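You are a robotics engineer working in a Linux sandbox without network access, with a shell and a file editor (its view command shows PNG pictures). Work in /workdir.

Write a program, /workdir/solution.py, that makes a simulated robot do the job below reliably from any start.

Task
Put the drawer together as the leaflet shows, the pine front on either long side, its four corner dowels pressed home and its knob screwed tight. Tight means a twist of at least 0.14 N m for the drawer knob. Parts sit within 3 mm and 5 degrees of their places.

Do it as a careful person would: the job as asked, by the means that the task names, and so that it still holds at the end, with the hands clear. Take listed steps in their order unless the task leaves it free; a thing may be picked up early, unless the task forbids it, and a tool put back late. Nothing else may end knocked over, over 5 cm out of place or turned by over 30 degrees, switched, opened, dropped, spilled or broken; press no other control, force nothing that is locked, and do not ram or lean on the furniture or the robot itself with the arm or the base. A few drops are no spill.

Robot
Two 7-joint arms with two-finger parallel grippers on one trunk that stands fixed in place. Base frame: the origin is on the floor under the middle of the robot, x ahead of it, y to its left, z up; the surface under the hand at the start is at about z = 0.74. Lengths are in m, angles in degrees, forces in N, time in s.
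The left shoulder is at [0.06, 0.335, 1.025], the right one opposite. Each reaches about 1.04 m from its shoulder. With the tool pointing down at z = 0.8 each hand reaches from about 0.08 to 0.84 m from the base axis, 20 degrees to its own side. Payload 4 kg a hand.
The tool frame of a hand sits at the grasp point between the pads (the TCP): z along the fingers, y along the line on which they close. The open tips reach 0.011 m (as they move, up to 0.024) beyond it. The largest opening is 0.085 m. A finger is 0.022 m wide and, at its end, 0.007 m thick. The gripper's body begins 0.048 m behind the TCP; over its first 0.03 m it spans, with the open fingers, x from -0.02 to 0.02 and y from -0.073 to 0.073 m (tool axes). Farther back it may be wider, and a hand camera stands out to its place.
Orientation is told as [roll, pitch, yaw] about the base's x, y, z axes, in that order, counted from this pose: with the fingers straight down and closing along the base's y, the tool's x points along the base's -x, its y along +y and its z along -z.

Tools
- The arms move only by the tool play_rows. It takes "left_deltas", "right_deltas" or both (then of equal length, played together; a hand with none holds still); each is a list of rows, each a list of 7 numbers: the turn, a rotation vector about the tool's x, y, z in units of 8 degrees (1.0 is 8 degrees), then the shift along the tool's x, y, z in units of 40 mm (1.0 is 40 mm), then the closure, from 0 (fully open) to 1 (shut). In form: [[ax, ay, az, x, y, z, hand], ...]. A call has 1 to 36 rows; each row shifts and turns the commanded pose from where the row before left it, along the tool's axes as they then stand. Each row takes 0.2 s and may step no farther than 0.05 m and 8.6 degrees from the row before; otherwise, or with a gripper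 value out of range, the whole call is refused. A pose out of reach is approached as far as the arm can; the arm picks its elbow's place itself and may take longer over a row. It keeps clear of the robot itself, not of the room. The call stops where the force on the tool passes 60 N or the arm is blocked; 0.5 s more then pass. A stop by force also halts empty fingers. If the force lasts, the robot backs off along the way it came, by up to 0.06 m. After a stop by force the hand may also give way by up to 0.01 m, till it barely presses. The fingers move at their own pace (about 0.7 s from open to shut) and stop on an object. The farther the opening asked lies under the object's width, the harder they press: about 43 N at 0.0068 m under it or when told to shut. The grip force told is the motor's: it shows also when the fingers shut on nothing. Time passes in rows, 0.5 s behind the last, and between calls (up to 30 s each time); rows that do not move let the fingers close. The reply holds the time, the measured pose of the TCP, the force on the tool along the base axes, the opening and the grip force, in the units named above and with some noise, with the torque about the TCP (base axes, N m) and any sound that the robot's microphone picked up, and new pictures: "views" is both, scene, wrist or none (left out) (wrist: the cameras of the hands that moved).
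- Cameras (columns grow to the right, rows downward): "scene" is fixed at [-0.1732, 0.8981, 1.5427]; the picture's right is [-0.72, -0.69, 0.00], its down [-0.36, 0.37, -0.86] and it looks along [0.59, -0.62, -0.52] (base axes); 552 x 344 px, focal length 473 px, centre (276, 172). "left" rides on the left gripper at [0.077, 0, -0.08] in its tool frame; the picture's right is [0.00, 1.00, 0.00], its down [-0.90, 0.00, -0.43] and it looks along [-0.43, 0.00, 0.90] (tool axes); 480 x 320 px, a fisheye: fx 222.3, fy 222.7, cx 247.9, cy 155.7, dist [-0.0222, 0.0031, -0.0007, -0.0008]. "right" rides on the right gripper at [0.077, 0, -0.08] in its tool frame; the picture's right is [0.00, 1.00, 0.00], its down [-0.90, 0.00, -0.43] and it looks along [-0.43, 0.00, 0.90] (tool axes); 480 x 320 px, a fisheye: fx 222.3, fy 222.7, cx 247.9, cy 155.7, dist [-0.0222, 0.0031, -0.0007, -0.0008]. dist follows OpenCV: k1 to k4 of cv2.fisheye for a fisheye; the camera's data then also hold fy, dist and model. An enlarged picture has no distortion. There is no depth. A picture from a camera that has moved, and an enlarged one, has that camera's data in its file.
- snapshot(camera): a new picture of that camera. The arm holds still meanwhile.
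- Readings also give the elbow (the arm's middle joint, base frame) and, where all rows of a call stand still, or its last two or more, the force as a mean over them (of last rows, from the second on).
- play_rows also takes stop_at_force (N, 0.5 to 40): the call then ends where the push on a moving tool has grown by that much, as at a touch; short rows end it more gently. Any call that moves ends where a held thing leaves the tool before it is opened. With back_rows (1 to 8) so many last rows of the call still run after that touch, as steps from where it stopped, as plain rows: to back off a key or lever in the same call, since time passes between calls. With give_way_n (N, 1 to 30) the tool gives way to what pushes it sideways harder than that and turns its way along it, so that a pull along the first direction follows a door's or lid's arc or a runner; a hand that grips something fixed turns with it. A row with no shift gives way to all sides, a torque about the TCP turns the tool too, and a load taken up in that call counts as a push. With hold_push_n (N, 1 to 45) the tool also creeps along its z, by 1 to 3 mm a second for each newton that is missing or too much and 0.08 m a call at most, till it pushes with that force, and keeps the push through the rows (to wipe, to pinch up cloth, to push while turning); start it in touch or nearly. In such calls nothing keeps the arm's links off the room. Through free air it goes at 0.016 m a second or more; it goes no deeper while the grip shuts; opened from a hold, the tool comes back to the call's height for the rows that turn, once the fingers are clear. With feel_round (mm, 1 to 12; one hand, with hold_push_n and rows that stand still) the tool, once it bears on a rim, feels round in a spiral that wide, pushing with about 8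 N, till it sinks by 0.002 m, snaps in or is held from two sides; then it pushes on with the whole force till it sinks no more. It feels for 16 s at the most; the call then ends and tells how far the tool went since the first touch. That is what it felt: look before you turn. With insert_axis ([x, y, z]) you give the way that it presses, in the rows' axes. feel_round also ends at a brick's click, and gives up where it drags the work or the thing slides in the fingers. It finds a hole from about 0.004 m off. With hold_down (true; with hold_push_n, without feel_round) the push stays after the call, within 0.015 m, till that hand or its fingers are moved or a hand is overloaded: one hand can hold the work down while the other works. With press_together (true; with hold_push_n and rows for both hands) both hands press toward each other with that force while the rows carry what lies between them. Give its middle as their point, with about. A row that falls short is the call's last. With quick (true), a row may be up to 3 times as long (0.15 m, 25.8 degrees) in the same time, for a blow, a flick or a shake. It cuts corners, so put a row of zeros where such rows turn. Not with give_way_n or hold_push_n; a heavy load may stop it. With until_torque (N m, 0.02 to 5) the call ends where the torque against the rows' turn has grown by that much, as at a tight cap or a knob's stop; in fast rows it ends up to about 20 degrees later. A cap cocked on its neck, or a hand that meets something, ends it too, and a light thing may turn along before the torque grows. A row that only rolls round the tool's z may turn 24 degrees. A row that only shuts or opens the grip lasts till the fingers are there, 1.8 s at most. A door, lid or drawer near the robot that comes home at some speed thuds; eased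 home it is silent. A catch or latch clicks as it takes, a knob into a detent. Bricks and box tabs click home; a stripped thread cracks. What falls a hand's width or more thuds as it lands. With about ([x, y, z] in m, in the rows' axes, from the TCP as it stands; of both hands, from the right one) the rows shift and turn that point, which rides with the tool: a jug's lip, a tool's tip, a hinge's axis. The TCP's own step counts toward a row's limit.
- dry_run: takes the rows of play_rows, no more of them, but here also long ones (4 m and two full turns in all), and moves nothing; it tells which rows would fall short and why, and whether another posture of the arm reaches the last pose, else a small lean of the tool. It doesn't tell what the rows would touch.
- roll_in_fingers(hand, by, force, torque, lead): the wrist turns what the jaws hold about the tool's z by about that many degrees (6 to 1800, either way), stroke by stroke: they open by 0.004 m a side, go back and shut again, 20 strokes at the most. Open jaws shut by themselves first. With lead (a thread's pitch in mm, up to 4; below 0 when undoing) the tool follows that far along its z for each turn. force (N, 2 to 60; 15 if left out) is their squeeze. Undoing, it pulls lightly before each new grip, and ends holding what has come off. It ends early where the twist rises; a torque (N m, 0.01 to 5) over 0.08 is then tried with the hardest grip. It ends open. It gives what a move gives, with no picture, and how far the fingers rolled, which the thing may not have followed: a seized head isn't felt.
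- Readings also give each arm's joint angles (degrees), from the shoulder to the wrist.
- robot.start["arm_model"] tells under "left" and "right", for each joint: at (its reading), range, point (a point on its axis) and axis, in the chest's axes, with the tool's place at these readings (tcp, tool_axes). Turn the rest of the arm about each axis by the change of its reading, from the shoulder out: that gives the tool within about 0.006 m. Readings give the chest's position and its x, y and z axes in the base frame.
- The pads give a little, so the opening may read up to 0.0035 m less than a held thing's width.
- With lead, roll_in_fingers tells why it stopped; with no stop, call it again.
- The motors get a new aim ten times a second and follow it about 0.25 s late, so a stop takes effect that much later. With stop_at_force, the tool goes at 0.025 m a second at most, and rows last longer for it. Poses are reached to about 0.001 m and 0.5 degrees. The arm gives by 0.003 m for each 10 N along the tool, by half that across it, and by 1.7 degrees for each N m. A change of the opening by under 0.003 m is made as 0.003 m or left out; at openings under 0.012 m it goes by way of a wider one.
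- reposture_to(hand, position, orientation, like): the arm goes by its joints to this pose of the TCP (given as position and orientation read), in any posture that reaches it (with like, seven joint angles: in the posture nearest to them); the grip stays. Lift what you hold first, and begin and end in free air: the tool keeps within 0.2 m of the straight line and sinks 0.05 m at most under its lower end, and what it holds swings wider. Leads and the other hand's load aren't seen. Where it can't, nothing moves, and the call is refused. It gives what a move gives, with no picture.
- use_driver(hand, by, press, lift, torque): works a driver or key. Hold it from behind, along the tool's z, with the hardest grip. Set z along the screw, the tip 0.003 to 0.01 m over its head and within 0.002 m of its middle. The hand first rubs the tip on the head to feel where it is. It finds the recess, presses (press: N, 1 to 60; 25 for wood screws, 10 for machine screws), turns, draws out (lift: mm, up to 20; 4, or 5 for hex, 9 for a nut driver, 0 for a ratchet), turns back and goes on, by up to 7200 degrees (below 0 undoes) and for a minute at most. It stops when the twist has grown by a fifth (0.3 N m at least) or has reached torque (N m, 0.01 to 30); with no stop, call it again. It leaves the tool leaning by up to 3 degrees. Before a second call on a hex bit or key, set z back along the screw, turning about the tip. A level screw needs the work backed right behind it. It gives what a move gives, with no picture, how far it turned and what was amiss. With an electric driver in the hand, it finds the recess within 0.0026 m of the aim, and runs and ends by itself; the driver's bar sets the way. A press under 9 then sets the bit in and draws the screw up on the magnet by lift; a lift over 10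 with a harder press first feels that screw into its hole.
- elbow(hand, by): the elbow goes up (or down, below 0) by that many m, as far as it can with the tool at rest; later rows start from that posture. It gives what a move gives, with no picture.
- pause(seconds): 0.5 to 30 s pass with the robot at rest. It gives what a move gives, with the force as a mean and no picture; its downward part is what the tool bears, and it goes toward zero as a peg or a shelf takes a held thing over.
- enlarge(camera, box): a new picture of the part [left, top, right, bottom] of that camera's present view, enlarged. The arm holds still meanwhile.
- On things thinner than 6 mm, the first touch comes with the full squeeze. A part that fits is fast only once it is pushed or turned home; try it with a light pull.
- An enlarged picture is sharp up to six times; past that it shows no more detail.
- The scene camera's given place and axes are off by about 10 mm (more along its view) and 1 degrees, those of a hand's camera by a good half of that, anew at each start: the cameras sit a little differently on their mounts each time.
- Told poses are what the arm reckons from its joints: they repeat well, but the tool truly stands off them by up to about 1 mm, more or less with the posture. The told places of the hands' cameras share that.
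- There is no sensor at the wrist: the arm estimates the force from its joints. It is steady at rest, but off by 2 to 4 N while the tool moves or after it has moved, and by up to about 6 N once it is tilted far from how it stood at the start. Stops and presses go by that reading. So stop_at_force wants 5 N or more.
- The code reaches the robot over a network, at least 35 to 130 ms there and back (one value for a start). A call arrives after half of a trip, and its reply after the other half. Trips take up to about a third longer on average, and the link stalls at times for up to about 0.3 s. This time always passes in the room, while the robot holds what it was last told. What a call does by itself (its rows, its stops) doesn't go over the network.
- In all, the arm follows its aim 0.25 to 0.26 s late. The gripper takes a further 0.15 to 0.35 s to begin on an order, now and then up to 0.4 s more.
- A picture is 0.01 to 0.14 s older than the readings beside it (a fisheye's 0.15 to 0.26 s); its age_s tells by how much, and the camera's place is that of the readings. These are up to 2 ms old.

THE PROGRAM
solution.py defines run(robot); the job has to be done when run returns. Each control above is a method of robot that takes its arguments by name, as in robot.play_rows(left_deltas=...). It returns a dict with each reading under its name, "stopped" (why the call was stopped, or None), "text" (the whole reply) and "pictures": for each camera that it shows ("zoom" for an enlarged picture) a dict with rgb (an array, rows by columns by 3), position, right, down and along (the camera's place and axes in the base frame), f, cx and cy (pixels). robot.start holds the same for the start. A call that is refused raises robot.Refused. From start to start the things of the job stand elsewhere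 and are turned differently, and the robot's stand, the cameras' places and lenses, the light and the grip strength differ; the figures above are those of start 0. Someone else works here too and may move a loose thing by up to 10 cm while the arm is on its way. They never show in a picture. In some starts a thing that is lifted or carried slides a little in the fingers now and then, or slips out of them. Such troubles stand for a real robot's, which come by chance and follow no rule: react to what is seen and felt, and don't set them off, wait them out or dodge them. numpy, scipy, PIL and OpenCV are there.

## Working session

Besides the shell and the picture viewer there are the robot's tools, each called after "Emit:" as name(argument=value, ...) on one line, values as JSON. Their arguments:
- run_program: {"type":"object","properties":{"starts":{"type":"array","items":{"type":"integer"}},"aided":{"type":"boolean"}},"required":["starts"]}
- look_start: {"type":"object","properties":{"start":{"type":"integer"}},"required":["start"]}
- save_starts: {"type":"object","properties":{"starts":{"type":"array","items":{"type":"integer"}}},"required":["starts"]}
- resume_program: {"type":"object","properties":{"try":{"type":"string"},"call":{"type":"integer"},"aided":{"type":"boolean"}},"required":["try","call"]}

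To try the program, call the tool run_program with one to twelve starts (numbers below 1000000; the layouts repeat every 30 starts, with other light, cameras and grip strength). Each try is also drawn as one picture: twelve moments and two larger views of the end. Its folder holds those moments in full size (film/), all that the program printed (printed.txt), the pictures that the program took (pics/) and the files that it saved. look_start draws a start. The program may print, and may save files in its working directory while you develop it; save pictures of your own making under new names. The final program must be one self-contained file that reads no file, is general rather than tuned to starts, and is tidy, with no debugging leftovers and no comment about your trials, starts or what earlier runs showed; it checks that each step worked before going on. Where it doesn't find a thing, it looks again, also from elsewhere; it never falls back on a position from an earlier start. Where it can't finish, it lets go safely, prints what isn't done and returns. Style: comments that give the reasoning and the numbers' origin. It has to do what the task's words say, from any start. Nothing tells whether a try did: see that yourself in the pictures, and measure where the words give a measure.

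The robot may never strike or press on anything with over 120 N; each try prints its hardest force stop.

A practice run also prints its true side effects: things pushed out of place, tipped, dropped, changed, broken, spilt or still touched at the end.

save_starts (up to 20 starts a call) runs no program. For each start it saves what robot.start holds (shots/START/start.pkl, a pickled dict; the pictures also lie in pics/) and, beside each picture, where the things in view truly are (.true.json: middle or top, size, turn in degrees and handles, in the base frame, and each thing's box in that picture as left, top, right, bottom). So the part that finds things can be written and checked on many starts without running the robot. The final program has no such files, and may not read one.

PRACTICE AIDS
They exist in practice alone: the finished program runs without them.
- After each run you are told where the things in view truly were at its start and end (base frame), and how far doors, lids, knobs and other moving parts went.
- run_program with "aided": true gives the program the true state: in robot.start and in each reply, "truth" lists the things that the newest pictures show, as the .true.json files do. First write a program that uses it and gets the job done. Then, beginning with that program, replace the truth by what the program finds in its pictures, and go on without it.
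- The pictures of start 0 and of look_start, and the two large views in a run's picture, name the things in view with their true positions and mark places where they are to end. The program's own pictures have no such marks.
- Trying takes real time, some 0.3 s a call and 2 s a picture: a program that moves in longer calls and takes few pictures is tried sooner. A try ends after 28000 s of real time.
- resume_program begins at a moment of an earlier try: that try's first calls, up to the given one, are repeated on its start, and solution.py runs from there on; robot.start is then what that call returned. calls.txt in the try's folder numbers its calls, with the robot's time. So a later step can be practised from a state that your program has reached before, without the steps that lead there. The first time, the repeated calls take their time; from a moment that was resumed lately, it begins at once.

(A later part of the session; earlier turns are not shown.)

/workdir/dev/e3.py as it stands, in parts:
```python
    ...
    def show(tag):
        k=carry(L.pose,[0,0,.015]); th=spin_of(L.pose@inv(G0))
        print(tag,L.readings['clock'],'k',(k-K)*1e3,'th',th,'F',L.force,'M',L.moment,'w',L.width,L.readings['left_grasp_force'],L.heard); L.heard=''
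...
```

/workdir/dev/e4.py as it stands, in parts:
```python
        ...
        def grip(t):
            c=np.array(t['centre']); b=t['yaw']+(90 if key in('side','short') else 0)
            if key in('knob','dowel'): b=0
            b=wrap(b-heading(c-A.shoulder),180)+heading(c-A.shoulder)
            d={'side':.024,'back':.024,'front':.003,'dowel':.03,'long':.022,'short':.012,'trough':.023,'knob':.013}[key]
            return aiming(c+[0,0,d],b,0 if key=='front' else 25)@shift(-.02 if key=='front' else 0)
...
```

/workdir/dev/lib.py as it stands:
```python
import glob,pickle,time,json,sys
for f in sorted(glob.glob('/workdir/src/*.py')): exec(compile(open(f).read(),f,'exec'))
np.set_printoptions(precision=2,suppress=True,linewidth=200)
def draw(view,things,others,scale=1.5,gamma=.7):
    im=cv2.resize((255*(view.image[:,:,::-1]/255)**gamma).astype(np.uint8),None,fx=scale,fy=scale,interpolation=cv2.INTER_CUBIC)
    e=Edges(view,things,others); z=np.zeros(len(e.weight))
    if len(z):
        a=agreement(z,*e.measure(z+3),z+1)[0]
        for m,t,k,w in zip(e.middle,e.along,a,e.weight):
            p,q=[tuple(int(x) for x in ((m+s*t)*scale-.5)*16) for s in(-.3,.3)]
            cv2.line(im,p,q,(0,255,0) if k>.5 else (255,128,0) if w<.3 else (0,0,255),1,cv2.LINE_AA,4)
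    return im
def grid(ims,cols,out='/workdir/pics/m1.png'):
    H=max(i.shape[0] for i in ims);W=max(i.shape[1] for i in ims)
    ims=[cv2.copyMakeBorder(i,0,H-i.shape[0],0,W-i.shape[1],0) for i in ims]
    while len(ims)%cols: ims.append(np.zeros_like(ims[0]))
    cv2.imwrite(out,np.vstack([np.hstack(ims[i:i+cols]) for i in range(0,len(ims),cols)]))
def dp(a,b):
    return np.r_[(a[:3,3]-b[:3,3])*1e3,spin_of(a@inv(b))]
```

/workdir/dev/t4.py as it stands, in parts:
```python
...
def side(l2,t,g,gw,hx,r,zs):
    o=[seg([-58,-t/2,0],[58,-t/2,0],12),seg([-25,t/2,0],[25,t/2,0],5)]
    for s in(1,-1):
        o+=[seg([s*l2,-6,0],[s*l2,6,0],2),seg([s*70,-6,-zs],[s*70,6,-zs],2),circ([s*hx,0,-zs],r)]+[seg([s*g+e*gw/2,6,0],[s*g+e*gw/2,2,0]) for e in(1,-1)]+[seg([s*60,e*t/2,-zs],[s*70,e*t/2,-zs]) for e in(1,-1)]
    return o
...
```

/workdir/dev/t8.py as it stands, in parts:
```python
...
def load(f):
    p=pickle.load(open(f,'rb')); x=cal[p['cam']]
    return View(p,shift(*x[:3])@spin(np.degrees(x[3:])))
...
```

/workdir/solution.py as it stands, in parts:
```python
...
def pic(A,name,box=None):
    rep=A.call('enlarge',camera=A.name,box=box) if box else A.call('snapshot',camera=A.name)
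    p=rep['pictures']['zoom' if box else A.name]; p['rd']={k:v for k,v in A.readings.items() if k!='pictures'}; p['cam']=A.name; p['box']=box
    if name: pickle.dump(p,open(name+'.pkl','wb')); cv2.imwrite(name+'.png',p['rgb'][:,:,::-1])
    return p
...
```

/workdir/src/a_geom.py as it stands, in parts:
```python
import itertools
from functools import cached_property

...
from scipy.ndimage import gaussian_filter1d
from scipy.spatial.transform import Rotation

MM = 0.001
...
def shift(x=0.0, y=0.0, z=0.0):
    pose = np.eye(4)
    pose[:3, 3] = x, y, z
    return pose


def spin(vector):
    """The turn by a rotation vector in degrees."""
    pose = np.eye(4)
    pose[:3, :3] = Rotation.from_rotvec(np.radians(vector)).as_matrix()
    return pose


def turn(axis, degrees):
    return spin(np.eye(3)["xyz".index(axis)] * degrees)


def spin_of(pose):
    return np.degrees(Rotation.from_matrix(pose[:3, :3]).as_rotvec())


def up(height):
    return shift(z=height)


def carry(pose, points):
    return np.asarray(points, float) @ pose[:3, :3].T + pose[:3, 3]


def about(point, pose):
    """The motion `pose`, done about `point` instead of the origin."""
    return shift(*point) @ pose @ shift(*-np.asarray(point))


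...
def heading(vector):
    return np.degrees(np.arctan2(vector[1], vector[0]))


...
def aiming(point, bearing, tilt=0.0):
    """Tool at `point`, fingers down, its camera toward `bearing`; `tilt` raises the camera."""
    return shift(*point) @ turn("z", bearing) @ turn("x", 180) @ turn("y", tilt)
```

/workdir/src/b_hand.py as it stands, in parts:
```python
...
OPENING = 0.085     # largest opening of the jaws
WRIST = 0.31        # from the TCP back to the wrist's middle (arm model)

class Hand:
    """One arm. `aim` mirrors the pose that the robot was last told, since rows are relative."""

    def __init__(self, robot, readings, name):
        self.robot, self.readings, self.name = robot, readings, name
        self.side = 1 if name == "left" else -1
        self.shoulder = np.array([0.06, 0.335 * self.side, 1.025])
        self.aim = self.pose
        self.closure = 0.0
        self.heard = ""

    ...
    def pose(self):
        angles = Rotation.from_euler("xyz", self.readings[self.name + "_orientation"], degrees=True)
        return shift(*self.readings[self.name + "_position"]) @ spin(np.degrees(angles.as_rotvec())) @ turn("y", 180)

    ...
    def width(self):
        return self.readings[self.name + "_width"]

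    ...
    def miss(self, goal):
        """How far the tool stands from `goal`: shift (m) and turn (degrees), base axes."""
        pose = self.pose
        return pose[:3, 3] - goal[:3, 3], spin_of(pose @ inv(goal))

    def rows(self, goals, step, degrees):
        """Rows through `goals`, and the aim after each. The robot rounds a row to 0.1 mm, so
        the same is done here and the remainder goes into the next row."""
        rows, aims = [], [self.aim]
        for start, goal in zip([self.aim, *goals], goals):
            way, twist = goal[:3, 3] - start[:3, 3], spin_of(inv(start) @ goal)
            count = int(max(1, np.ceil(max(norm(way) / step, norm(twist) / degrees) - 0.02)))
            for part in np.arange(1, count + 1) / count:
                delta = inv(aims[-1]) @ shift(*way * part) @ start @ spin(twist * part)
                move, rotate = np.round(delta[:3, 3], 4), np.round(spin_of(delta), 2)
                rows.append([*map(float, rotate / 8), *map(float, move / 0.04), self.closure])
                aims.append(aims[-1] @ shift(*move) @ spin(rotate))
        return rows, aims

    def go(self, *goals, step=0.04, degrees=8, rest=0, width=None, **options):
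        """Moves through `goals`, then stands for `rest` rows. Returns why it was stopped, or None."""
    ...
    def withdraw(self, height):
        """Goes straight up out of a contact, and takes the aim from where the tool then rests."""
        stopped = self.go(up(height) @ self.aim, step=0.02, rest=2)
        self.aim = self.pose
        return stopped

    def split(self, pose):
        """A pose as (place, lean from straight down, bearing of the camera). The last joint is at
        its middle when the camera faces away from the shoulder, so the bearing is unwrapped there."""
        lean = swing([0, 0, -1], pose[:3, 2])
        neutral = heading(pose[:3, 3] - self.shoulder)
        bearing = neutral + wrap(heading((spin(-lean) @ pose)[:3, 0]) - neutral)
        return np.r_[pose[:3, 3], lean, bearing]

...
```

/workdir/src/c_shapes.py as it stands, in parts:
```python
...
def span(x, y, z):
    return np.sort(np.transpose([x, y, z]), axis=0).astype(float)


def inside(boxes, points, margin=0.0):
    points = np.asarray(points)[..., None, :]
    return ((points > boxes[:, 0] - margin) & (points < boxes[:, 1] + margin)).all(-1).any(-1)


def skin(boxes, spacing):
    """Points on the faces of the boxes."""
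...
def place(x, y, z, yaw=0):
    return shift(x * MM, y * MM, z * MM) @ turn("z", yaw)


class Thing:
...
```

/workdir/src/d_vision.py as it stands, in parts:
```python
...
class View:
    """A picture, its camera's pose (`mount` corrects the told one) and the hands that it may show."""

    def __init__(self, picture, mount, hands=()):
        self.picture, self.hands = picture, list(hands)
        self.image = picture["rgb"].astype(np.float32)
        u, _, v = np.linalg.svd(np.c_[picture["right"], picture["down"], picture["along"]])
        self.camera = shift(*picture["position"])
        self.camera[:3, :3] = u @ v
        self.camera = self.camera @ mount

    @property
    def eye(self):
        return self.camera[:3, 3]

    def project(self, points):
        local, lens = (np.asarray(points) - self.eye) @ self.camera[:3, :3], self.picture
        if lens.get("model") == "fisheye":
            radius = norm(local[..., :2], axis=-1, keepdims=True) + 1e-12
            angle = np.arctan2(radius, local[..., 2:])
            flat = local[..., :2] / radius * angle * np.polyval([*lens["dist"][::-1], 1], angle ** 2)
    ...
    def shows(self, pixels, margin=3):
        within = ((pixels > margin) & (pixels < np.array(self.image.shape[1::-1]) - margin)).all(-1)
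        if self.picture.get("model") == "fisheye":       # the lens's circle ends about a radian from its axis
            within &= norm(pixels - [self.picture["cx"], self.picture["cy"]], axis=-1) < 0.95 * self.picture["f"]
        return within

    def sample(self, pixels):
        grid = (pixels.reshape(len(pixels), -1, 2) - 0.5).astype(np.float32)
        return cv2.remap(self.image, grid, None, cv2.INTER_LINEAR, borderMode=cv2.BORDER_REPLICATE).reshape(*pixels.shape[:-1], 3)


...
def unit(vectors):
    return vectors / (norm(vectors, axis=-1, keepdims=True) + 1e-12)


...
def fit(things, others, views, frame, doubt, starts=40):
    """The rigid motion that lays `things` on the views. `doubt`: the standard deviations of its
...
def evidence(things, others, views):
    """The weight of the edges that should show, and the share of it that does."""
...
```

```bash
cd /workdir && cat > src/e_plan.py <<'E'


# ---------------------------------------------------------------- room for the hands

def tips(width):
    """How far the fingertips stand beyond the TCP: they swing on 57 mm links, 24 mm out when shut."""
    return 0.024 - 0.057 + np.sqrt(0.057 ** 2 - (width / 2 - 0.006) ** 2)


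class Hull:
    """Boxes round a hand in its tool frame, as measured in the other hand's pictures."""
    stuff, boxes = "hand", np.zeros((0, 2, 3))

    def __init__(self, width):
        half, tip = width / 2 / MM, tips(width) / MM
        levels, inner, outer = [tip - 38, tip - 46, tip - 56, -48, -64, -85], [half, half * 0.8, half * 0.4, 0, 0], half + np.array([24, 33, 45, 58, 70])
        self.fingers = MM * np.array([span([-11, 11], [s * half, s * (half + thick)], z) for s in (-1, 1)
                                      for thick, z in ((7, [tip - 5, tip]), (12.5, [tip - 38, tip - 5]))])
        self.links = MM * np.array([span([-20, 20], [s * inner[k], s * min(outer[k], 73)], levels[k:k + 2]) for s in (-1, 1) for k in range(5)])
        self.body = MM * np.array([span([-38, 38], [-38, 38], [-135, -85]), span([-52, -30], [-17, 17], [-122, -82]),
                                   span([30, 100], [-14, 14], [-118, -82]), span([38, 87], [-45, 45], [-178, -132]),
                                   span([-46, 46], [-46, 46], [-355, -135])])
        self.pegs = np.r_[self.fingers, self.links, self.body]
        grow = np.array([[-1], [1]]) * MM
        self.finger_points = skin(self.fingers, 4 * MM)
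        self.arm_points = np.r_[skin(self.links + 2 * grow, 7 * MM), skin(self.body + 8 * grow, 18 * MM)]
        self.points = np.r_[self.finger_points, self.arm_points]


hull = lru_cache(None)(lambda millimetres: Hull(millimetres * MM))


def hull_at(width):
    return hull(int(round(np.clip(width, 0, OPENING) / MM)))


def carry_all(poses, points):
    return points @ poses[:, :3, :3].transpose(0, 2, 1) + poses[:, None, :3, 3]


class Ground:
    """The height of everything on the table, in 1 mm cells. What is clear of it stays clear going straight up."""
    CORNER, CELLS = np.array([0.15, -0.75]), (1000, 1500)

    def __init__(self, things, board):
        heights = np.full(self.CELLS, carry(board, BOARD.bounds)[0, 2], np.float32)
        points = np.vstack([carry(thing.pose, np.r_[thing.shape.points, skin(thing.shape.pegs[:len(thing.shape.boxes) * 8], 2 * MM)]) for thing in things])
        points = points[np.argsort(points[:, 2])]
        heights[self.cells(points)] = points[:, 2]
        # The leaflet leans back on its stand behind the board.
        behind = self.CORNER[0] + np.arange(self.CELLS[0]) * MM - carry(board, [0.245, 0, 0])[0]
        heights = np.maximum(heights, (heights.min() + np.clip(3 * behind, 0, 0.35))[:, None]).astype(np.float32)
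        self.maps = [cv2.dilate(heights, cv2.getStructuringElement(cv2.MORPH_ELLIPSE if size > 3 else cv2.MORPH_RECT, (size, size))) for size in (3, 7, 25)]

    def cells(self, points):
        return tuple(np.clip(((points[..., a] - self.CORNER[a]) / MM).astype(int), 0, self.CELLS[a] - 1) for a in range(2))

    def gap(self, poses, points, berth=0):
        """For each pose, the least height of `points` over the ground; berth 0, 1, 2: 1, 3, 12 mm to the sides."""
        points = carry_all(np.reshape(poses, (-1, 4, 4)), points)
        return (points[..., 2] - self.maps[berth][self.cells(points)]).min(1)


def strain(hand, poses):
    """How awkward each pose is for the arm; 10 and more is out of its range. It takes the elbow to be up."""
    along, camera = poses[..., :3, 2], poses[..., :3, 0]
    arm = poses[..., :3, 3] - WRIST * along - hand.shoulder
    length = norm(arm, axis=-1)
    to_elbow = (UPPER_ARM ** 2 - FOREARM ** 2 + length ** 2) / (2 * length)
    lift = unit(np.array([0, 0, 1]) - unit(arm) * unit(arm)[..., 2:])
    forearm = unit(unit(arm) * (length - to_elbow)[..., None] - lift * np.sqrt(np.maximum(UPPER_ARM ** 2 - to_elbow ** 2, 0))[..., None])
    bend = np.degrees(np.arccos(np.clip((forearm * along).sum(-1), -1, 1)))
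    level = camera[..., :2] - along[..., :2] * camera[..., 2:] / (along[..., 2:] - 1 - 1e-9)    # the camera's side, with the lean undone
    outward = poses[..., :2, 3] - hand.shoulder[:2]
    twist = np.degrees(np.arccos(np.clip((unit(level) * unit(outward)).sum(-1), -1, 1)))
    lean = np.degrees(np.arccos(np.clip(-along[..., 2], -1, 1)))
    crossing = -hand.side * (arm + hand.shoulder)[..., 1]

    def beyond(value, easy, limit):
        return 10 * np.maximum((value - easy) / (limit - easy), 0) ** 3
    return (beyond(length, 0.6, 0.722) + beyond(length, 0.38, 0.265) + beyond(bend, 70, 115) + beyond(twist, 80, 155)
            + beyond(lean, 10, 125) + beyond(crossing, -0.05, 0.35))


# ---------------------------------------------------------------- grips

Grip = namedtuple("Grip", "pose width centre firm")     # tool in the part's frame; centre and RMS radius of the contact


@lru_cache(None)
def grips(shape):
    """All the ways to pinch a shape, as one Grip of arrays."""
    if shape is KNOB:       # only the rim of its head serves, 9 mm from the fingertips
        poses = np.array([shift(z=5.5 * MM) @ turn("y", angle) @ turn("z", flip) @ shift(z=-15 * MM) for angle in range(0, 181, 10) for flip in (0, 180)])
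        return Grip(poses, np.full(len(poses), 26 * MM), np.tile([0, 0, 5.5 * MM], (len(poses), 1)), np.full(len(poses), 8 * MM))
    found, pegs = [], skin(shape.pegs, 2 * MM) if shape is FRONT else np.zeros((0, 3))
    # Besides square across its faces, a leaning panel can be pinched by its two long edges.
    for roll, angle in itertools.product((0, 90) if shape is DOWEL else (0, 60, 75, 90, 105, 120), range(0, 360, 15)):
        frame = turn("x", roll) @ turn("y", angle)
        points = shape.points @ frame[:3, :3]
        low, high = points[:, 1].min(), points[:, 1].max()
        faces = [points[abs(points[:, 1] - side) < 0.3 * MM] for side in (low, high)]
        proud = pegs @ frame[:3, :3]
        proud = proud[abs(proud[:, 1] - (low + high) / 2) > (high - low) / 2]
        tip, step = tips(high - low), 2 * MM if shape is DOWEL else 8 * MM
        for across in np.arange(-15, 16) * step:
            under = [face[abs(face[:, 0] - across) < 10.5 * MM] for face in faces]
            if not all(map(len, under)):
                continue
            # The part must stay before the links, and before the body and the camera.
            deepest = min(points[(points[:, 0] > across - a) & (points[:, 0] < across + b), 2].min() + room
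                          for a, b, room in ((0.022, 0.022, 0.04), (0.105, 0.105, 0.095)))
            deepest = min([deepest, *proud[abs(proud[:, 0] - across) < 0.016, 2] - 2 * MM])
            for depth in max(face[:, 2].min() for face in under) + np.array([3, 4.5, 9, 14, 19, 25]) * MM:
                pads = [face[(face[:, 2] < depth) & (face[:, 2] > depth - 0.037)] for face in under]
                if depth > deepest or not all(map(len, pads)):
                    break
                a, b = (pad.mean(0) for pad in pads)
                if norm((a - b)[::2]) < 0.62 * (high - low):       # within the pads' friction
                    firm = min(np.sqrt(pad[:, ::2].var(0).sum()) for pad in pads) * min(1, (depth - max(a[2], b[2])) / (4 * MM)) ** 0.5
                    found += [(frame @ shift(across, (low + high) / 2, depth - tip) @ turn("z", flip), high - low,
                               carry(frame, (a + b) / 2), firm * (1 if roll % 90 == 0 else 0.6)) for flip in (0, 180)]
    found = [grip for grip in found if grip[3] > 1.2 * MM]
    return Grip(*map(np.array, zip(*found)))
E
sed -i 's/^from functools import cached_property$/from collections import namedtuple\nfrom functools import cached_property, lru_cache/' src/a_geom.py
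sed -i 's/^WRIST = 0.31 .*/UPPER_ARM, FOREARM, WRIST = 0.421, 0.314, 0.31     # shoulder - elbow - wrist - TCP, from the arm model/' src/b_hand.py
cat > dev/t11.py <<'E'
exec(open('/workdir/dev/lib.py').read())
for n in 'SIDE BACK FRONT LONG SHORT TROUGH DOWEL KNOB'.split():
    t=time.time(); g=grips(eval(n)); print(n,len(g.pose),len(eval(n).boxes),len(eval(n).points),np.unique(g.width.round(3)),np.percentile(g.firm,[0,50,100])*1e3,round(time.time()-t,1))
print(len(hull(12).finger_points),len(hull(12).arm_points))
ims=[]
for f in ['runs/010_start1/side0_h.pkl','runs/010_start1/side0_d.pkl','runs/010_start1/side0_g.pkl','runs/006_start1/r0.pkl','runs/010_start1/ho_L2.pkl','runs/010_start1/ho_R2.pkl']:
    p=pickle.load(open(f,'rb')); H=[Hand(None,p['rd'],n) for n in('left','right')]
    v=View(p,np.eye(4)); im=(255*(v.image[:,:,::-1]/255)**.5).astype(np.uint8).copy()
    for h in H:
        for b in hull_at(h.width).pegs:
            c=np.array([[b[i,0],b[j,1],b[k,2]] for i in(0,1) for j in(0,1) for k in(0,1)])
            for i in range(8):
                for j in(1,2,4):
                    if not i&j:
                        P=carry(h.pose,np.linspace(c[i],c[i|j],8))
                        if (((P-v.eye)@v.camera[:3,2])>.01).all(): cv2.polylines(im,[v.project(P).astype(np.int32)],False,(0,255,0),1)
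    ims.append(im)
grid(ims,3)
E
python3 dev/t11.py
```

```text
SIDE 12100 7 7786 [0.01 0.05 0.05] [ 1.21  3.55 12.41] 1.2
BACK 17606 9 12858 [0.01 0.05 0.05] [1.2  3.44 9.72] 1.4
FRONT 17526 9 12858 [0.01 0.05 0.05] [1.2  3.44 9.72] 1.5
LONG 18548 6 6284 [0.01 0.04 0.04] [ 1.2   3.43 10.15] 1.2
SHORT 11208 6 3648 [0.01 0.04 0.04] [ 1.2   3.32 10.16] 0.8
TROUGH 9222 5 9158 [0.02 0.04] [1.2  5.59 9.65] 0.8
DOWEL 7772 0 1150 [0.01 0.04] [1.22 2.21 8.72] 0.6
KNOB 38 0 625 [0.03] [8. 8. 8.] 0.0
576 2886
```

View /workdir/pics/m1.png

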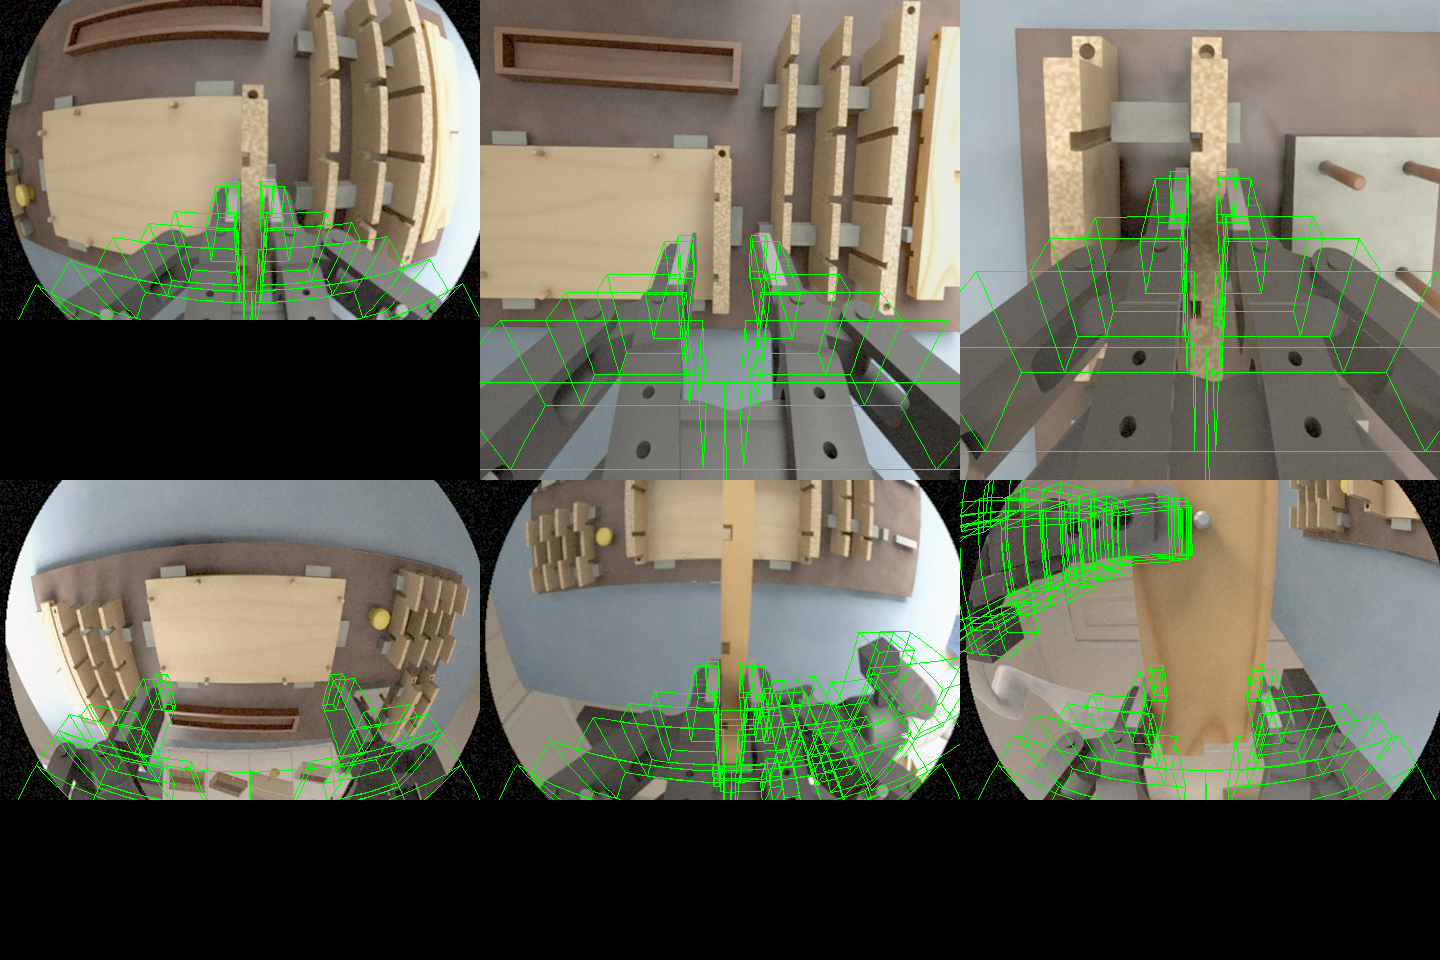

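```bash
cd /workdir && python3 - <<'E'
s=open('src/e_plan.py').read()
s=s.replace("for thick, z in ((7, [tip - 5, tip]), (12.5, [tip - 38, tip - 5]))])","for thick, z in ((7, [tip - 5, tip]), (12, [tip - 22, tip - 5]), (15, [tip - 38, tip - 22]))])")
s=s.replace("""        self.points = np.r_[self.finger_points, self.arm_points]
""","""        self.points = np.r_[self.finger_points, self.arm_points]
        self.corners = skin(np.r_[self.fingers[::3], self.links[::5], self.body[2::2]], 1.0)
""")
s=s.replace("""    found = [grip for grip in found if grip[3] > 1.2 * MM]
    return Grip(*map(np.array, zip(*found)))
""","""    grip = Grip(*map(np.array, zip(*found)))
    keep = (grip.firm > 1.2 * MM) & (abs(((grip.centre - grip.pose[:, :3, 3]) * grip.pose[:, :3, 0]).sum(1)) < (1 if shape is not DOWEL else 9 * MM))
    return Grip(*(column[keep] for column in grip))


def way_in(poses):
    \"\"\"The direction from which the jaws come over a thing: as near to straight above as passes between them.\"\"\"
    closing = poses[..., :3, 1]
    return unit(np.array([0, 0, 1]) - closing * closing[..., 2:])


def room_cost(poses, width, ground):
    \"\"\"The cost of the crowding at each tool pose (inf: it collides), and how far each jaw may open beyond `width`.\"\"\"
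    cost, spare = np.full(len(poses), np.inf), np.zeros(len(poses))
    shut = hull_at(width)
    live = np.flatnonzero(ground.gap(poses, shut.finger_points) > 0.3 * MM)
    live = live[ground.gap(poses[live], shut.arm_points) > 0]
    for extra, berth, price in ((7 * MM, 1, 0), (4.5 * MM, 1, 0.3), (4 * MM, 0, 1.0), (2 * MM, 0, 2.5)):
        opened = hull_at(width + 2 * extra)
        backed = poses[live].copy()
        backed[:, :3, 3] += 0.02 * way_in(backed)
        clear = (ground.gap(poses[live], opened.finger_points, berth) > 0.3 * MM) & (ground.gap(backed, opened.finger_points) > 0)
        clear[clear] = ground.gap(poses[live[clear]], opened.arm_points) > 0
        cost[live[clear]], spare[live[clear]] = price, extra
        live = live[~clear]
    return cost, spare


Station = namedtuple("Station", "poses ground tilt")     # equivalent poses of a part; the tool's best tilt there, or None
Choice = namedtuple("Choice", "cost hand width grip tools spares")      # the tool's pose and the jaws' spare room at each station


def rank(hand, shape, stations, count=1, balance=1.0, allowed=None):
    \"\"\"The cheapest grips that serve at all the stations. Cheap bounds come first, so that few need the full test.\"\"\"
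    grip = grips(shape)
    sideways = ((grip.centre - grip.pose[:, :3, 3]) * grip.pose[:, :3, 0]).sum(1)
    own = (4 * MM / grip.firm) ** 2 + balance * (grip.centre[:, 0] / 0.02) ** 2 + (sideways / (6 * MM)) ** 2
    if allowed is not None:
        own = np.where(allowed, own, np.inf)
    tools, bounds = [], []
    for station in stations:
        poses = np.array(station.poses)[:, None] @ grip.pose
        cost = strain(hand, poses) + (poses[..., 2, 1] / 0.5) ** 2 + hand.shunned(poses)
        if station.tilt is not None:
            cost += ((np.degrees(np.arctan2(poses[..., 2, 0], -poses[..., 2, 2])) - station.tilt) / 22) ** 2
        cost[(cost > 10) | (poses[..., 2, 2] > -0.2) | np.isinf(own)] = np.inf
        for width in np.unique(grip.width):
            live = np.isfinite(cost) & (grip.width == width)
            cost[live] += np.where(station.ground.gap(poses[live], hull_at(width).corners) > 0, 0, np.inf)
        tools.append(poses)
        bounds.append(cost)
    least = own + sum(bound.min(0) for bound in bounds)
    found = []
    for index in np.argsort(least)[:np.isfinite(least).sum()][:2500]:
        if len(found) >= count and found[count - 1].cost <= least[index]:
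            break
        total, chosen, spares = own[index], [], []
        for station, poses, bound in zip(stations, tools, bounds):
            live = np.flatnonzero(bound[:, index] < bound[:, index].min() + 4)
            cost, spare = room_cost(poses[live, index], grip.width[index], station.ground)
            cost += bound[live, index]
            total += cost.min()
            chosen.append(poses[live[cost.argmin()], index])
            spares.append(spare[cost.argmin()])
            if np.isinf(total):
                break
        else:
            found.append(Choice(total, hand, grip.width[index], grip.pose[index], chosen, spares))
            found.sort(key=lambda choice: choice.cost)
    return found[:count]


def clash(pose_a, width_a, pose_b, width_b, margin):
    \"\"\"Whether two hands come within `margin` of each other.\"\"\"
    a = hull_at(width_a)
    points = carry(inv(pose_a) @ pose_b, hull_at(width_b).points)
    return inside(a.pegs, points[norm(points[:, :2], axis=1) < 0.105 + margin], margin).any()


def vantages(hand, target, eyes, ground):
    \"\"\"Tool poses that put the camera at one of `eyes` and `target` in the part of the picture
    above the fingers (12 degrees over its middle), with their costs.\"\"\"
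    turns = np.array([aiming([0, 0, 0], bearing, tilt) for bearing in range(0, 360, 20) for tilt in (0, 15, 30, 45, 60)])
    poses = np.repeat(turns[None], len(eyes), 0)
    poses[..., :3, 3] = np.array(eyes)[:, None] - turns[:, :3, :3] @ CAMERA[:3, 3]
    poses = poses.reshape(-1, 4, 4)
    x, y, z = np.einsum("ni,nij->jn", target - (poses @ CAMERA)[:, :3, 3], (poses @ CAMERA)[:, :3, :3])
    cost = strain(hand, poses) + (np.degrees(np.arctan2(x, z)) / 22) ** 2 + ((np.degrees(np.arctan2(y, z)) + 12) / 8) ** 2
    poses, cost = poses[cost < 10], cost[cost < 10]
    clear = (ground.gap(poses, hull_at(OPENING).points[::3], 2) > 0.03) & (poses[:, 2, 3] > ground.table + 0.12)
    return poses[clear], cost[clear]
""")
s=s.replace("""        heights = np.full(self.CELLS, carry(board, BOARD.bounds)[0, 2], np.float32)
""","""        self.table = carry(board, BOARD.bounds)[0, 2]
        heights = np.full(self.CELLS, self.table, np.float32)
""").replace("heights.min() + np.clip","self.table + np.clip")
s=s.replace("return (points[..., 2] - self.maps[berth][self.cells(points)]).min(1)","return (points[..., 2] - self.maps[berth][self.cells(points)]).min(1)")
open('src/e_plan.py','w').write(s)

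s=open('src/b_hand.py').read()
s=s.replace("""

class Hand:""","""CAMERA = shift(0.077, 0, -0.08) @ turn("y", -25.5) @ turn("z", 90)      # its axes: right, down, along


class Hand:""")
s=s.replace("""        self.aim = self.pose
        self.closure = 0.0
""","""        self.mount = np.eye(4)      # the camera's true place on the hand, from its nominal one
        self.bias = np.zeros(3)     # what makes the two arms' reckonings agree
        self.failures = []          # tool poses that did not work
        self.aim = self.pose
        self.closure = 0.0
""")
s=s.replace("""        return shift(*self.readings[self.name + "_position"]) @ spin""","""        return shift(*self.bias + self.readings[self.name + "_position"]) @ spin""")
s=s.replace("""    def rows(self""","""    def shunned(self, poses):
        \"\"\"A cost for poses like those that failed, so that the next attempt is a different one.\"\"\"
        return sum(3 * np.exp(-(((poses - failure) * [4, 4, 4, 60]) ** 2).sum((-1, -2))) for failure in self.failures)

    def rows(self""")
open('src/b_hand.py','w').write(s)

s=open('src/d_vision.py').read()
a=s.index('    """A picture, its'); b=s.index('    @property\n    def eye')
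s=s[:a]+'''    """A picture of a hand's camera, the camera's true pose, and the hands that it may show."""

    def __init__(self, picture, hand, hands):
        self.picture, self.tool, self.name = picture, hand.pose, hand.name
        self.image = picture["rgb"].astype(np.float32)
        self.hands = [Thing(h.name, hull_at(h.width), h.pose) for h in hands]
        # The place is reckoned from the tool's reading, since that is what the moves go by.
        u, _, v = np.linalg.svd(np.c_[picture["right"], picture["down"], picture["along"]])
        self.camera = self.tool @ CAMERA
        self.camera[:3, :3] = u @ v
        self.camera = self.tool @ hand.mount @ inv(self.tool) @ self.camera

    def through(self, camera):
        view = copy(self)
        view.camera = camera
        return view

'''+s[b:]
open('src/d_vision.py','w').write(s)
s=open('src/a_geom.py').read()
s=s.replace("from collections import namedtuple\n","from collections import namedtuple\nfrom copy import copy\n").replace("from scipy.spatial.transform","from scipy.optimize import least_squares\nfrom scipy.spatial.transform")
open('src/a_geom.py','w').write(s)
E
cat > src/g_scene.py <<'E'


# ---------------------------------------------------------------- what is where

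class Mishap(Exception):
    """A step did not go as planned; the robot looks again and tries anew."""


class Part(Thing):
    """`seat`: its pose in the drawer. `entry`: how far from there it can first touch the drawer.
    `slot`: where the board's racks hold it, the first place to look."""

    def __init__(self, name, shape, seat, entry, slot):
        super().__init__(name, shape, None)
        self.seat, self.entry, self.slot = seat, entry * MM, slot
        self.lost = self.seated = self.fast = False


def kit():
    """The parts in the leaflet's order."""
    return [Part("right side", SIDE, place(0, -109, 24), 10, place(135, 267, 18)),
            Part("left side", SIDE, place(0, 109, 24, 180), 10, place(135, 315, 18, 180)),
            Part("back", BACK, place(64, 0, 24, 90), 24, place(55, -240, 18)),
            Part("front", FRONT, place(-64, 0, 24, -90), 24, place(55, -310, 9) @ turn("x", -90)),
            *[Part(f"dowel {n + 1}", DOWEL, place(64 * sx, 109 * sy, 28), 41.5, place(125 + 25 * sx, 193 + 19 * sy, 16.5))
              for n, (sx, sy) in enumerate(SIGNS[2:] + SIGNS[:2])],
            *[Part(f"long divider {n + 1}", LONG, place(x, 0, 22, 90), 48, place(55, y, 16)) for n, (x, y) in enumerate(((30, -160), (-30, -198)))],
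            *[Part(f"short divider {n + 1}", SHORT, place(0, y, 22), 48, place(-30, 201 + 38 * n, 16)) for n, y in enumerate((-76, -26, 26, 76))],
            Part("trough", TROUGH, place(0, 0, 37, 90), 20, place(150, 0, 0, 90)),
            Part("knob", KNOB, place(-82, 0, 24) @ turn("y", -90), 11, place(-70, 160, 3))]


def ball(centre, radius):
    return centre + radius * unit(np.array(list(itertools.product((-1, 0, 1), repeat=3)), float))


def toward(azimuth, elevation):
    return (turn("z", azimuth) @ turn("y", -elevation))[:3, 0]


class Scene:
    """Keeps track of the things on the table, and moves the hands round them."""

    def __init__(self, robot):
        readings = dict(robot.start)
        self.hands = [Hand(robot, readings, name) for name in ("left", "right")]
        self.lenses = {hand: View(robot.start["pictures"][hand.name], hand, []) for hand in self.hands}
        self.parts = kit()
        self.bottom, self.board, self.racks = Thing("bottom", BOTTOM, None), Thing("board", BOARD, None), Thing("racks", RACKS, None)
        self.loads = {}     # hand: (part, its pose in the tool's frame)

    def other(self, hand):
        return self.hands[hand is self.hands[0]]

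    def things(self, *left_out):
        for hand, (part, held) in self.loads.items():
            part.pose = hand.pose @ held
        return [thing for thing in [self.board, self.racks, self.bottom] + [part for part in self.parts if not part.lost] if thing not in left_out]

    def ground(self, *left_out):
        return Ground(self.things(*left_out, *[part for part, _ in self.loads.values()]), self.board.pose)

    def drawer(self):
        return [self.bottom] + [part for part in self.parts if part.seated and isinstance(part.shape, Blocks)]

    # ---- moving

    def rest_pose(self, hand):
        return aiming([0.36, 0.42 * hand.side, 1.0], 0)

    def travel(self, hand, goal, width=None, yielding=True, ground=None):
        """Takes the hand over everything in the way to `goal`; the other hand steps aside if need be."""
        ground, other = ground or self.ground(), self.other(hand)
        points, berth = hull_at(hand.width if width is None else max(width, hand.width)).points, 0.03
        if hand in self.loads:
            part, held = self.loads[hand]
            points, berth = np.r_[points, carry(held, part.shape.points[::3])], 0.016
        route = np.array([hand.aim, *hand.route(hand.aim, goal)])
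        height = (route[:, 2, 3] + berth - ground.gap(route, points, 2)).max()
        if yielding and any(clash(up(max(0, height - pose[2, 3])) @ pose, OPENING, other.pose, other.width, 0.035) for pose in route):
            self.travel(other, self.rest_pose(other), yielding=False)
        if width is not None and ground.gap(hand.aim, points, 1) < 0:       # no room to open here
            self.check(hand, hand.go(up(max(0, height - hand.aim[2, 3])) @ hand.aim))
        self.check(hand, hand.travel(goal, height, width=width, rest=2))
        off, twisted = hand.miss(goal)
        if norm(off) > 4 * MM or norm(twisted) > 3:
            self.unwind(hand, goal, height)

    def unwind(self, hand, goal, height):
        """The arm fell short of `goal`: a joint is at its end, so another posture is tried, well above the table."""
        hand.aim = hand.pose
        self.check(hand, hand.withdraw(0.08))
        high = up(max(0, height - goal[2, 3]) + 0.08) @ goal
        try:
            hand.reposture(high)
        except hand.robot.Refused:
            hand.failures.append(goal)
            raise Mishap("out of reach") from None
        self.check(hand, hand.go(goal, rest=2))
        if norm(hand.miss(goal)[0]) > 4 * MM:
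            hand.failures.append(goal)
            hand.aim = hand.pose
            raise Mishap("out of reach")

    @staticmethod
    def check(hand, stopped):
        if stopped:
            raise Mishap(f"the {hand.name} hand was stopped: {stopped}")

    # ---- looking

    def look(self, hand, points=None):
        """A picture by the hand's camera, enlarged round `points` (six times at most)."""
        if points is None:
            return View(hand.call("snapshot", camera=hand.name)["pictures"][hand.name], hand, self.hands)
        lens = self.lenses[hand].through(hand.pose @ hand.mount @ CAMERA)
        size = np.array(lens.image.shape[1::-1])
        pixels = np.clip(lens.project(points), 0, size)
        half = np.clip(np.ptp(pixels, axis=0).max() / 2 + 4, 40, size[1] / 2)
        middle = np.clip((pixels.min(0) + pixels.max(0)) / 2, half, size - half)
        frame = [int(corner) for corner in np.r_[middle - half, middle + half]]
        return View(hand.call("enlarge", camera=hand.name, box=frame)["pictures"]["zoom"], hand, self.hands)

    def find_bottom(self):
        """The bottom is the one light rectangle of its size on dark ground. Sought in a wide picture,
        redrawn as from straight above at 2 mm a pixel, on a table that is about 0.74 m high."""
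        xs, ys, level = np.arange(0.25, 1.0, 0.002), np.arange(-0.55, 0.55, 0.002), 0.764
        points = np.stack(np.meshgrid(xs, ys, [level], indexing="ij"), -1)[:, :, 0]
        for hand, x, y in zip(self.hands[::-1] * 2, (0.47, 0.47, 0.55, 0.55), (-0.05, 0.05, -0.25, 0.25)):
            for mover, goal in ((self.other(hand), self.rest_pose(self.other(hand))), (hand, aiming([x, y, 1.03], 0, 25))):
                self.check(mover, mover.travel(goal, 1.0, width=OPENING, rest=2))
            view = self.look(hand)
            pixels = view.project(points)
            red, _, blue = np.moveaxis(view.sample(pixels), -1, 0)
            woody = (np.log(np.maximum(red - 0.5 * blue, 25)) - np.log(25)) * view.shows(pixels)
            peaks = []
            for yaw in range(-45, 46, 2):
                x, y = np.tensordot(turn("z", -yaw)[:2, :2], np.mgrid[-75:76, -75:76] * 2, 1)
                rim = np.maximum(abs(x) - 70, abs(y) - 115)
                inner, outer = rim < -2, (rim > 2) & (rim < 14)
                match = cv2.filter2D(woody, -1, inner / inner.sum() - outer / outer.sum())
                i, j = np.unravel_index(match.argmax(), match.shape)
                peaks.append((match.max(), xs[i], ys[j], yaw))
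            _, x, y, yaw = max(peaks)
            guess = Thing("bottom", BOTTOM, shift(x, y, level) @ turn("z", yaw))
            pose = fit([guess], [], [view], guess.pose, [4, 4, 3, 0.3, 0.3, 1.5]) @ guess.pose
            if evidence([guess.at(pose)], [], [view])[1] > 0.35:
                return shift(*pose[:2, 3], level) @ turn("z", heading(pose[:3, 0]))
        raise Mishap("the drawer's bottom is not to be seen")

    def calibrate(self):
        """The cameras sit some millimetres off on their mounts, and the arms disagree by one or two.
        Both follow from views of the bottom with the hands turned and tilted in different ways."""
        views, sightings, corners = [], [], skin(BOTTOM.bounds[None] * [1, 1, 0], 1.0)
        for hand in self.hands[::-1]:
            for twist, tilt, distance in ((0, 12, 0.27), (70, 5, 0.24), (50, 45, 0.23), (0, 48, 0.25), (-50, 45, 0.23), (-70, 5, 0.24), (0, -5, 0.21)):
                pose = aiming([0, 0, 0], heading(self.bottom.middle - hand.shoulder) + twist, tilt) @ CAMERA @ turn("x", 8)
                pose[:3, 3] = self.bottom.middle - distance * pose[:3, 2]
                pose = pose @ turn("x", -8) @ inv(CAMERA)
                if strain(hand, pose) < 6:
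                    self.travel(hand, pose)
                    view = self.look(hand, carry(self.bottom.pose, corners * 1.15))
                    seen = self.bottom.at(fit([self.bottom], [], [view], self.bottom.pose, [7, 7, 5, 0.8, 0.8, 1.2], 150) @ self.bottom.pose)
                    if evidence([seen], [], [view])[1] > 0.4:
                        views.append(view)
                        sightings.append(view.project(carry(seen.pose, corners)))
        if min(sum(view.name == hand.name for view in views) for hand in self.hands) < 3:
            raise Mishap("the cameras could not be calibrated")

        def unpack(x):      # millimetres and degrees: two mounts, the bottom, half the arms' disagreement
            left, right, bottom = (shift(*x[k:k + 3] * MM) @ spin(x[k + 3:k + 6]) for k in (0, 6, 12))
            mounts = {"left": about(CAMERA[:3, 3], left), "right": about(CAMERA[:3, 3], right)}
            return mounts, self.bottom.pose @ bottom, {"left": x[18:] * MM, "right": -x[18:] * MM}

        def misfit(x):
            mounts, bottom, biases = unpack(x)
            cameras = [shift(*biases[view.name]) @ view.tool @ mounts[view.name] @ inv(view.tool) @ view.camera for view in views]
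            errors = [view.through(camera).project(carry(bottom, corners)) - seen for view, camera, seen in zip(views, cameras, sightings)]
            return np.r_[np.ravel(errors) / 0.7, x / np.array(([6] * 3 + [1] * 3) * 2 + [20, 20, 10, 0.1, 0.1, 3] + [1.5] * 3)]

        mounts, pose, biases = unpack(least_squares(misfit, np.zeros(21), loss="soft_l1").x)
        for hand in self.hands:
            hand.mount, hand.bias, hand.aim = mounts[hand.name], biases[hand.name], shift(*biases[hand.name]) @ hand.aim
        self.carry_along(shift(*pose[:3, 3]) @ turn("z", heading(pose[:3, 0])) @ inv(self.bottom.pose))

    def carry_along(self, motion):
        """The board and all that is on it have moved by `motion`."""
        for thing in [self.board, self.racks, self.bottom, *self.parts]:
            thing.pose = motion @ thing.pose

    def views_round(self, centre, radius, azimuths=(180, 270, 0, 90)):
        """Enlarged pictures of a region from several sides, by the hand on its side."""
        hand, ground, views = self.hands[int(centre[1] < 0)], self.ground(), []
        distance = max(0.2, 1.9 * radius)
        for azimuth in azimuths:
            eyes = [centre + distance * toward(azimuth, elevation) for elevation in (55, 65, 75, 85)]
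            poses, cost = vantages(hand, centre, eyes, ground)
            if len(poses):
                sight = unit((poses @ CAMERA)[:, :3, 3] - centre)
                cost += (1 - sight @ toward(azimuth, 55)) * 30 + norm(poses[:, :3, 0] - hand.aim[:3, 0], axis=1) ** 2 * 0.3
                self.travel(hand, poses[cost.argmin()], OPENING, ground=ground)
                views.append(self.look(hand, ball(centre, radius)))
        return views
E
cat > dev/dbg.py <<'E'

import pickle,os,time,sys
np.set_printoptions(precision=2,suppress=True,linewidth=220)
LOG=open('log.txt','w')
def log(*a):
    print(*a,file=LOG,flush=True)
TRUTH={}
_call=Hand.call
def call(self,control,**kw):
    r=_call(self,control,**kw)
    TRUTH['last']=r.get('truth',[]) if r.get('pictures') else TRUTH.get('last',[])
    return r
Hand.call=call
def dump(name,**kw):
    pickle.dump(kw,open(name+'.pkl','wb'))
def flat(v):
    return dict(picture=v.picture,camera=v.camera,tool=v.tool,name=v.name,hands=[(h.pose,h.shape.width) for h in v.hands],truth=getattr(v,'truth',[]))
_look=Scene.look
def look(self,hand,points=None):
    v=_look(self,hand,points); v.truth=TRUTH['last']; return v
Scene.look=look
def dp(a,b):
    return np.r_[(a[:3,3]-b[:3,3])*1e3,spin_of(a@inv(b))]
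E
python3 - <<'E'
s=open('/workdir/src/e_plan.py').read()
s=s.replace("        half, tip = width / 2 / MM, tips(width) / MM\n","        self.width, half, tip = width, width / 2 / MM, tips(width) / MM\n")
open('/workdir/src/e_plan.py','w').write(s)
s=open('/workdir/src/b_hand.py').read()
s=s.replace("    def split(self","""    def reposture(self, goal):
        angles = Rotation.from_matrix((goal @ turn("y", 180))[:3, :3]).as_euler("xyz", degrees=True)
        self.call("reposture_to", hand=self.name, position=(goal[:3, 3] - self.bias).tolist(), orientation=angles.tolist())
        self.aim = self.pose

    def split(self""")
open('/workdir/src/b_hand.py','w').write(s)
E
cat > dev/p1.py <<'E'
def run(robot):
    S=Scene(robot); t0=time.time()
    D=S.find_bottom(); print('coarse',D[:3,3]*1e3,heading(D[:3,0]))
    for t in (S.board,S.racks,S.bottom): t.pose=D
    for p in S.parts: p.pose=D@p.slot
    _ls=least_squares
    def ls(f,x,**k):
        r=_ls(f,x,**k); e=r.fun[:-21].reshape(-1,8)*.7; print('cal',r.x,'\n',np.sqrt((e**2).mean(1))); return r
    globals()['least_squares']=ls
    S.calibrate(); D=S.bottom.pose; print('cal',D[:3,3]*1e3,heading(D[:3,0]),S.hands[0].readings['clock'],time.time()-t0)
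    for n,c in enumerate(([.055,.24,0],[.08,0,0],[.055,-.24,0])):
        V=S.views_round(carry(D,c),.16)
        dump(f'sv{n}',views=[flat(v) for v in V],D=D)
    print(S.hands[0].readings['clock'],time.time()-t0)
    h=S.hands[1]; r=robot.dry_run(right_deltas=[[0,0,0,0,0,1,0],[0,0,0,20,0,0,0]]); print({k:v for k,v in r.items() if k!='pictures'})
E
cat > mk.sh <<'E'
#!/bin/bash
cd /workdir; cat src/*.py "$@" > solution.py; python3 -c "exec(open('solution.py').read().replace(\"open('log.txt','w')\",'None'))"
E
chmod +x mk.sh; ./mk.sh dev/dbg.py dev/p1.py
```

```text
(no output)
```

Emit:
run_program(starts=[27], aided=true)

```text
start 27: the program crashed; ended at 13 s after 3 calls; force stops 0; side effects: none; picture: runs/026_start27/film.png
truly, at the start (base frame, m): drawer side middle [0.75, 0.325, 0.782], turned -90.0 degrees; drawer side middle [0.75, 0.277, 0.782], turned 90.0 degrees; drawer back middle [0.512, -0.001, 0.779], turned 95.0 degrees; pine drawer front middle [0.67, -0.3, 0.779], turned 0.0 degrees; long divider middle [0.67, -0.15, 0.78], turned 0.0 degrees; long divider middle [0.67, -0.188, 0.78], turned 0.0 degrees; short divider middle [0.585, 0.325, 0.78], turned -90.0 degrees; short divider middle [0.585, 0.287, 0.78], turned -90.0 degrees; short divider middle [0.585, 0.249, 0.78], turned -90.0 degrees; short divider middle [0.585, 0.211, 0.78], turned -90.0 degrees; pencil trough middle [0.765, 0.01, 0.764], turned -90.0 degrees; drawer knob middle [0.545, 0.17, 0.767], turned -90.0 degrees; walnut dowel middle [0.715, 0.222, 0.78], turned -90.0 degrees; drawer bottom middle [0.615, 0.01, 0.764], turned -90.0 degrees; drawer board middle [0.67, 0.01, 0.756], turned -90.0 degrees
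truly, at the end (base frame, m): drawer side middle [0.75, 0.325, 0.782], turned -90.0 degrees; drawer side middle [0.75, 0.277, 0.782], turned 90.0 degrees; drawer back middle [0.512, -0.001, 0.779], turned 95.0 degrees; pine drawer front middle [0.67, -0.3, 0.779], turned 0.0 degrees; long divider middle [0.67, -0.15, 0.78], turned 0.0 degrees; long divider middle [0.67, -0.188, 0.78], turned 0.0 degrees; short divider middle [0.585, 0.325, 0.78], turned -90.0 degrees; short divider middle [0.585, 0.287, 0.78], turned -90.0 degrees; short divider middle [0.585, 0.249, 0.78], turned -90.0 degrees; short divider middle [0.585, 0.211, 0.78], turned -90.0 degrees; pencil trough middle [0.765, 0.01, 0.764], turned -90.0 degrees; drawer knob middle [0.545, 0.17, 0.767], turned -90.0 degrees; walnut dowel middle [0.715, 0.222, 0.78], turned -90.0 degrees; walnut dowel middle [0.765, 0.222, 0.78], turned -90.0 degrees; walnut dowel middle [0.715, 0.184, 0.78], turned -90.0 degrees; walnut dowel middle [0.765, 0.184, 0.78], turned -90.0 degrees
coarse [612.31  12.53 764.  ] 0.7463568079591911
Traceback (most recent call last):
  File "solution.py", line 1010, in run
    S.calibrate(); D=S.bottom.pose; print('cal',D[:3,3]*1e3,heading(D[:3,0]),S.hands[0].readings['clock'],time.time()-t0)
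    ~~~~~~~~~~~^^
  File "solution.py", line 935, in calibrate
    self.travel(hand, pose)
    ~~~~~~~~~~~^^^^^^^^^^^^
  File "solution.py", line 847, in travel
    ground, other = ground or self.ground(), self.other(hand)
                              ~~~~~~~~~~~^^
  File "solution.py", line 835, in ground
    return Ground(self.things(*left_out, *[part for part, _ in self.loads.values()]), self.board.pose)
  File "solution.py", line 608, in __init__
    points = np.vstack([carry(thing.pose, np.r_[thing.shape.points, skin(thing.shape.pegs[:len(thing.shape.boxes) * 8], 2 * MM)]) for thing in things])
                                                                    ~~~~^^^^^^^^^^^^^^^^^^^^^^^^^^^^^^^^^^^^^^^^^^^^^^^^^^^^^^^
  File "solution.py", line 219, in skin
    return np.vstack(points)
           ~~~~~~~~~^^^^^^^^
ValueError: need at least one array to concatenate
```

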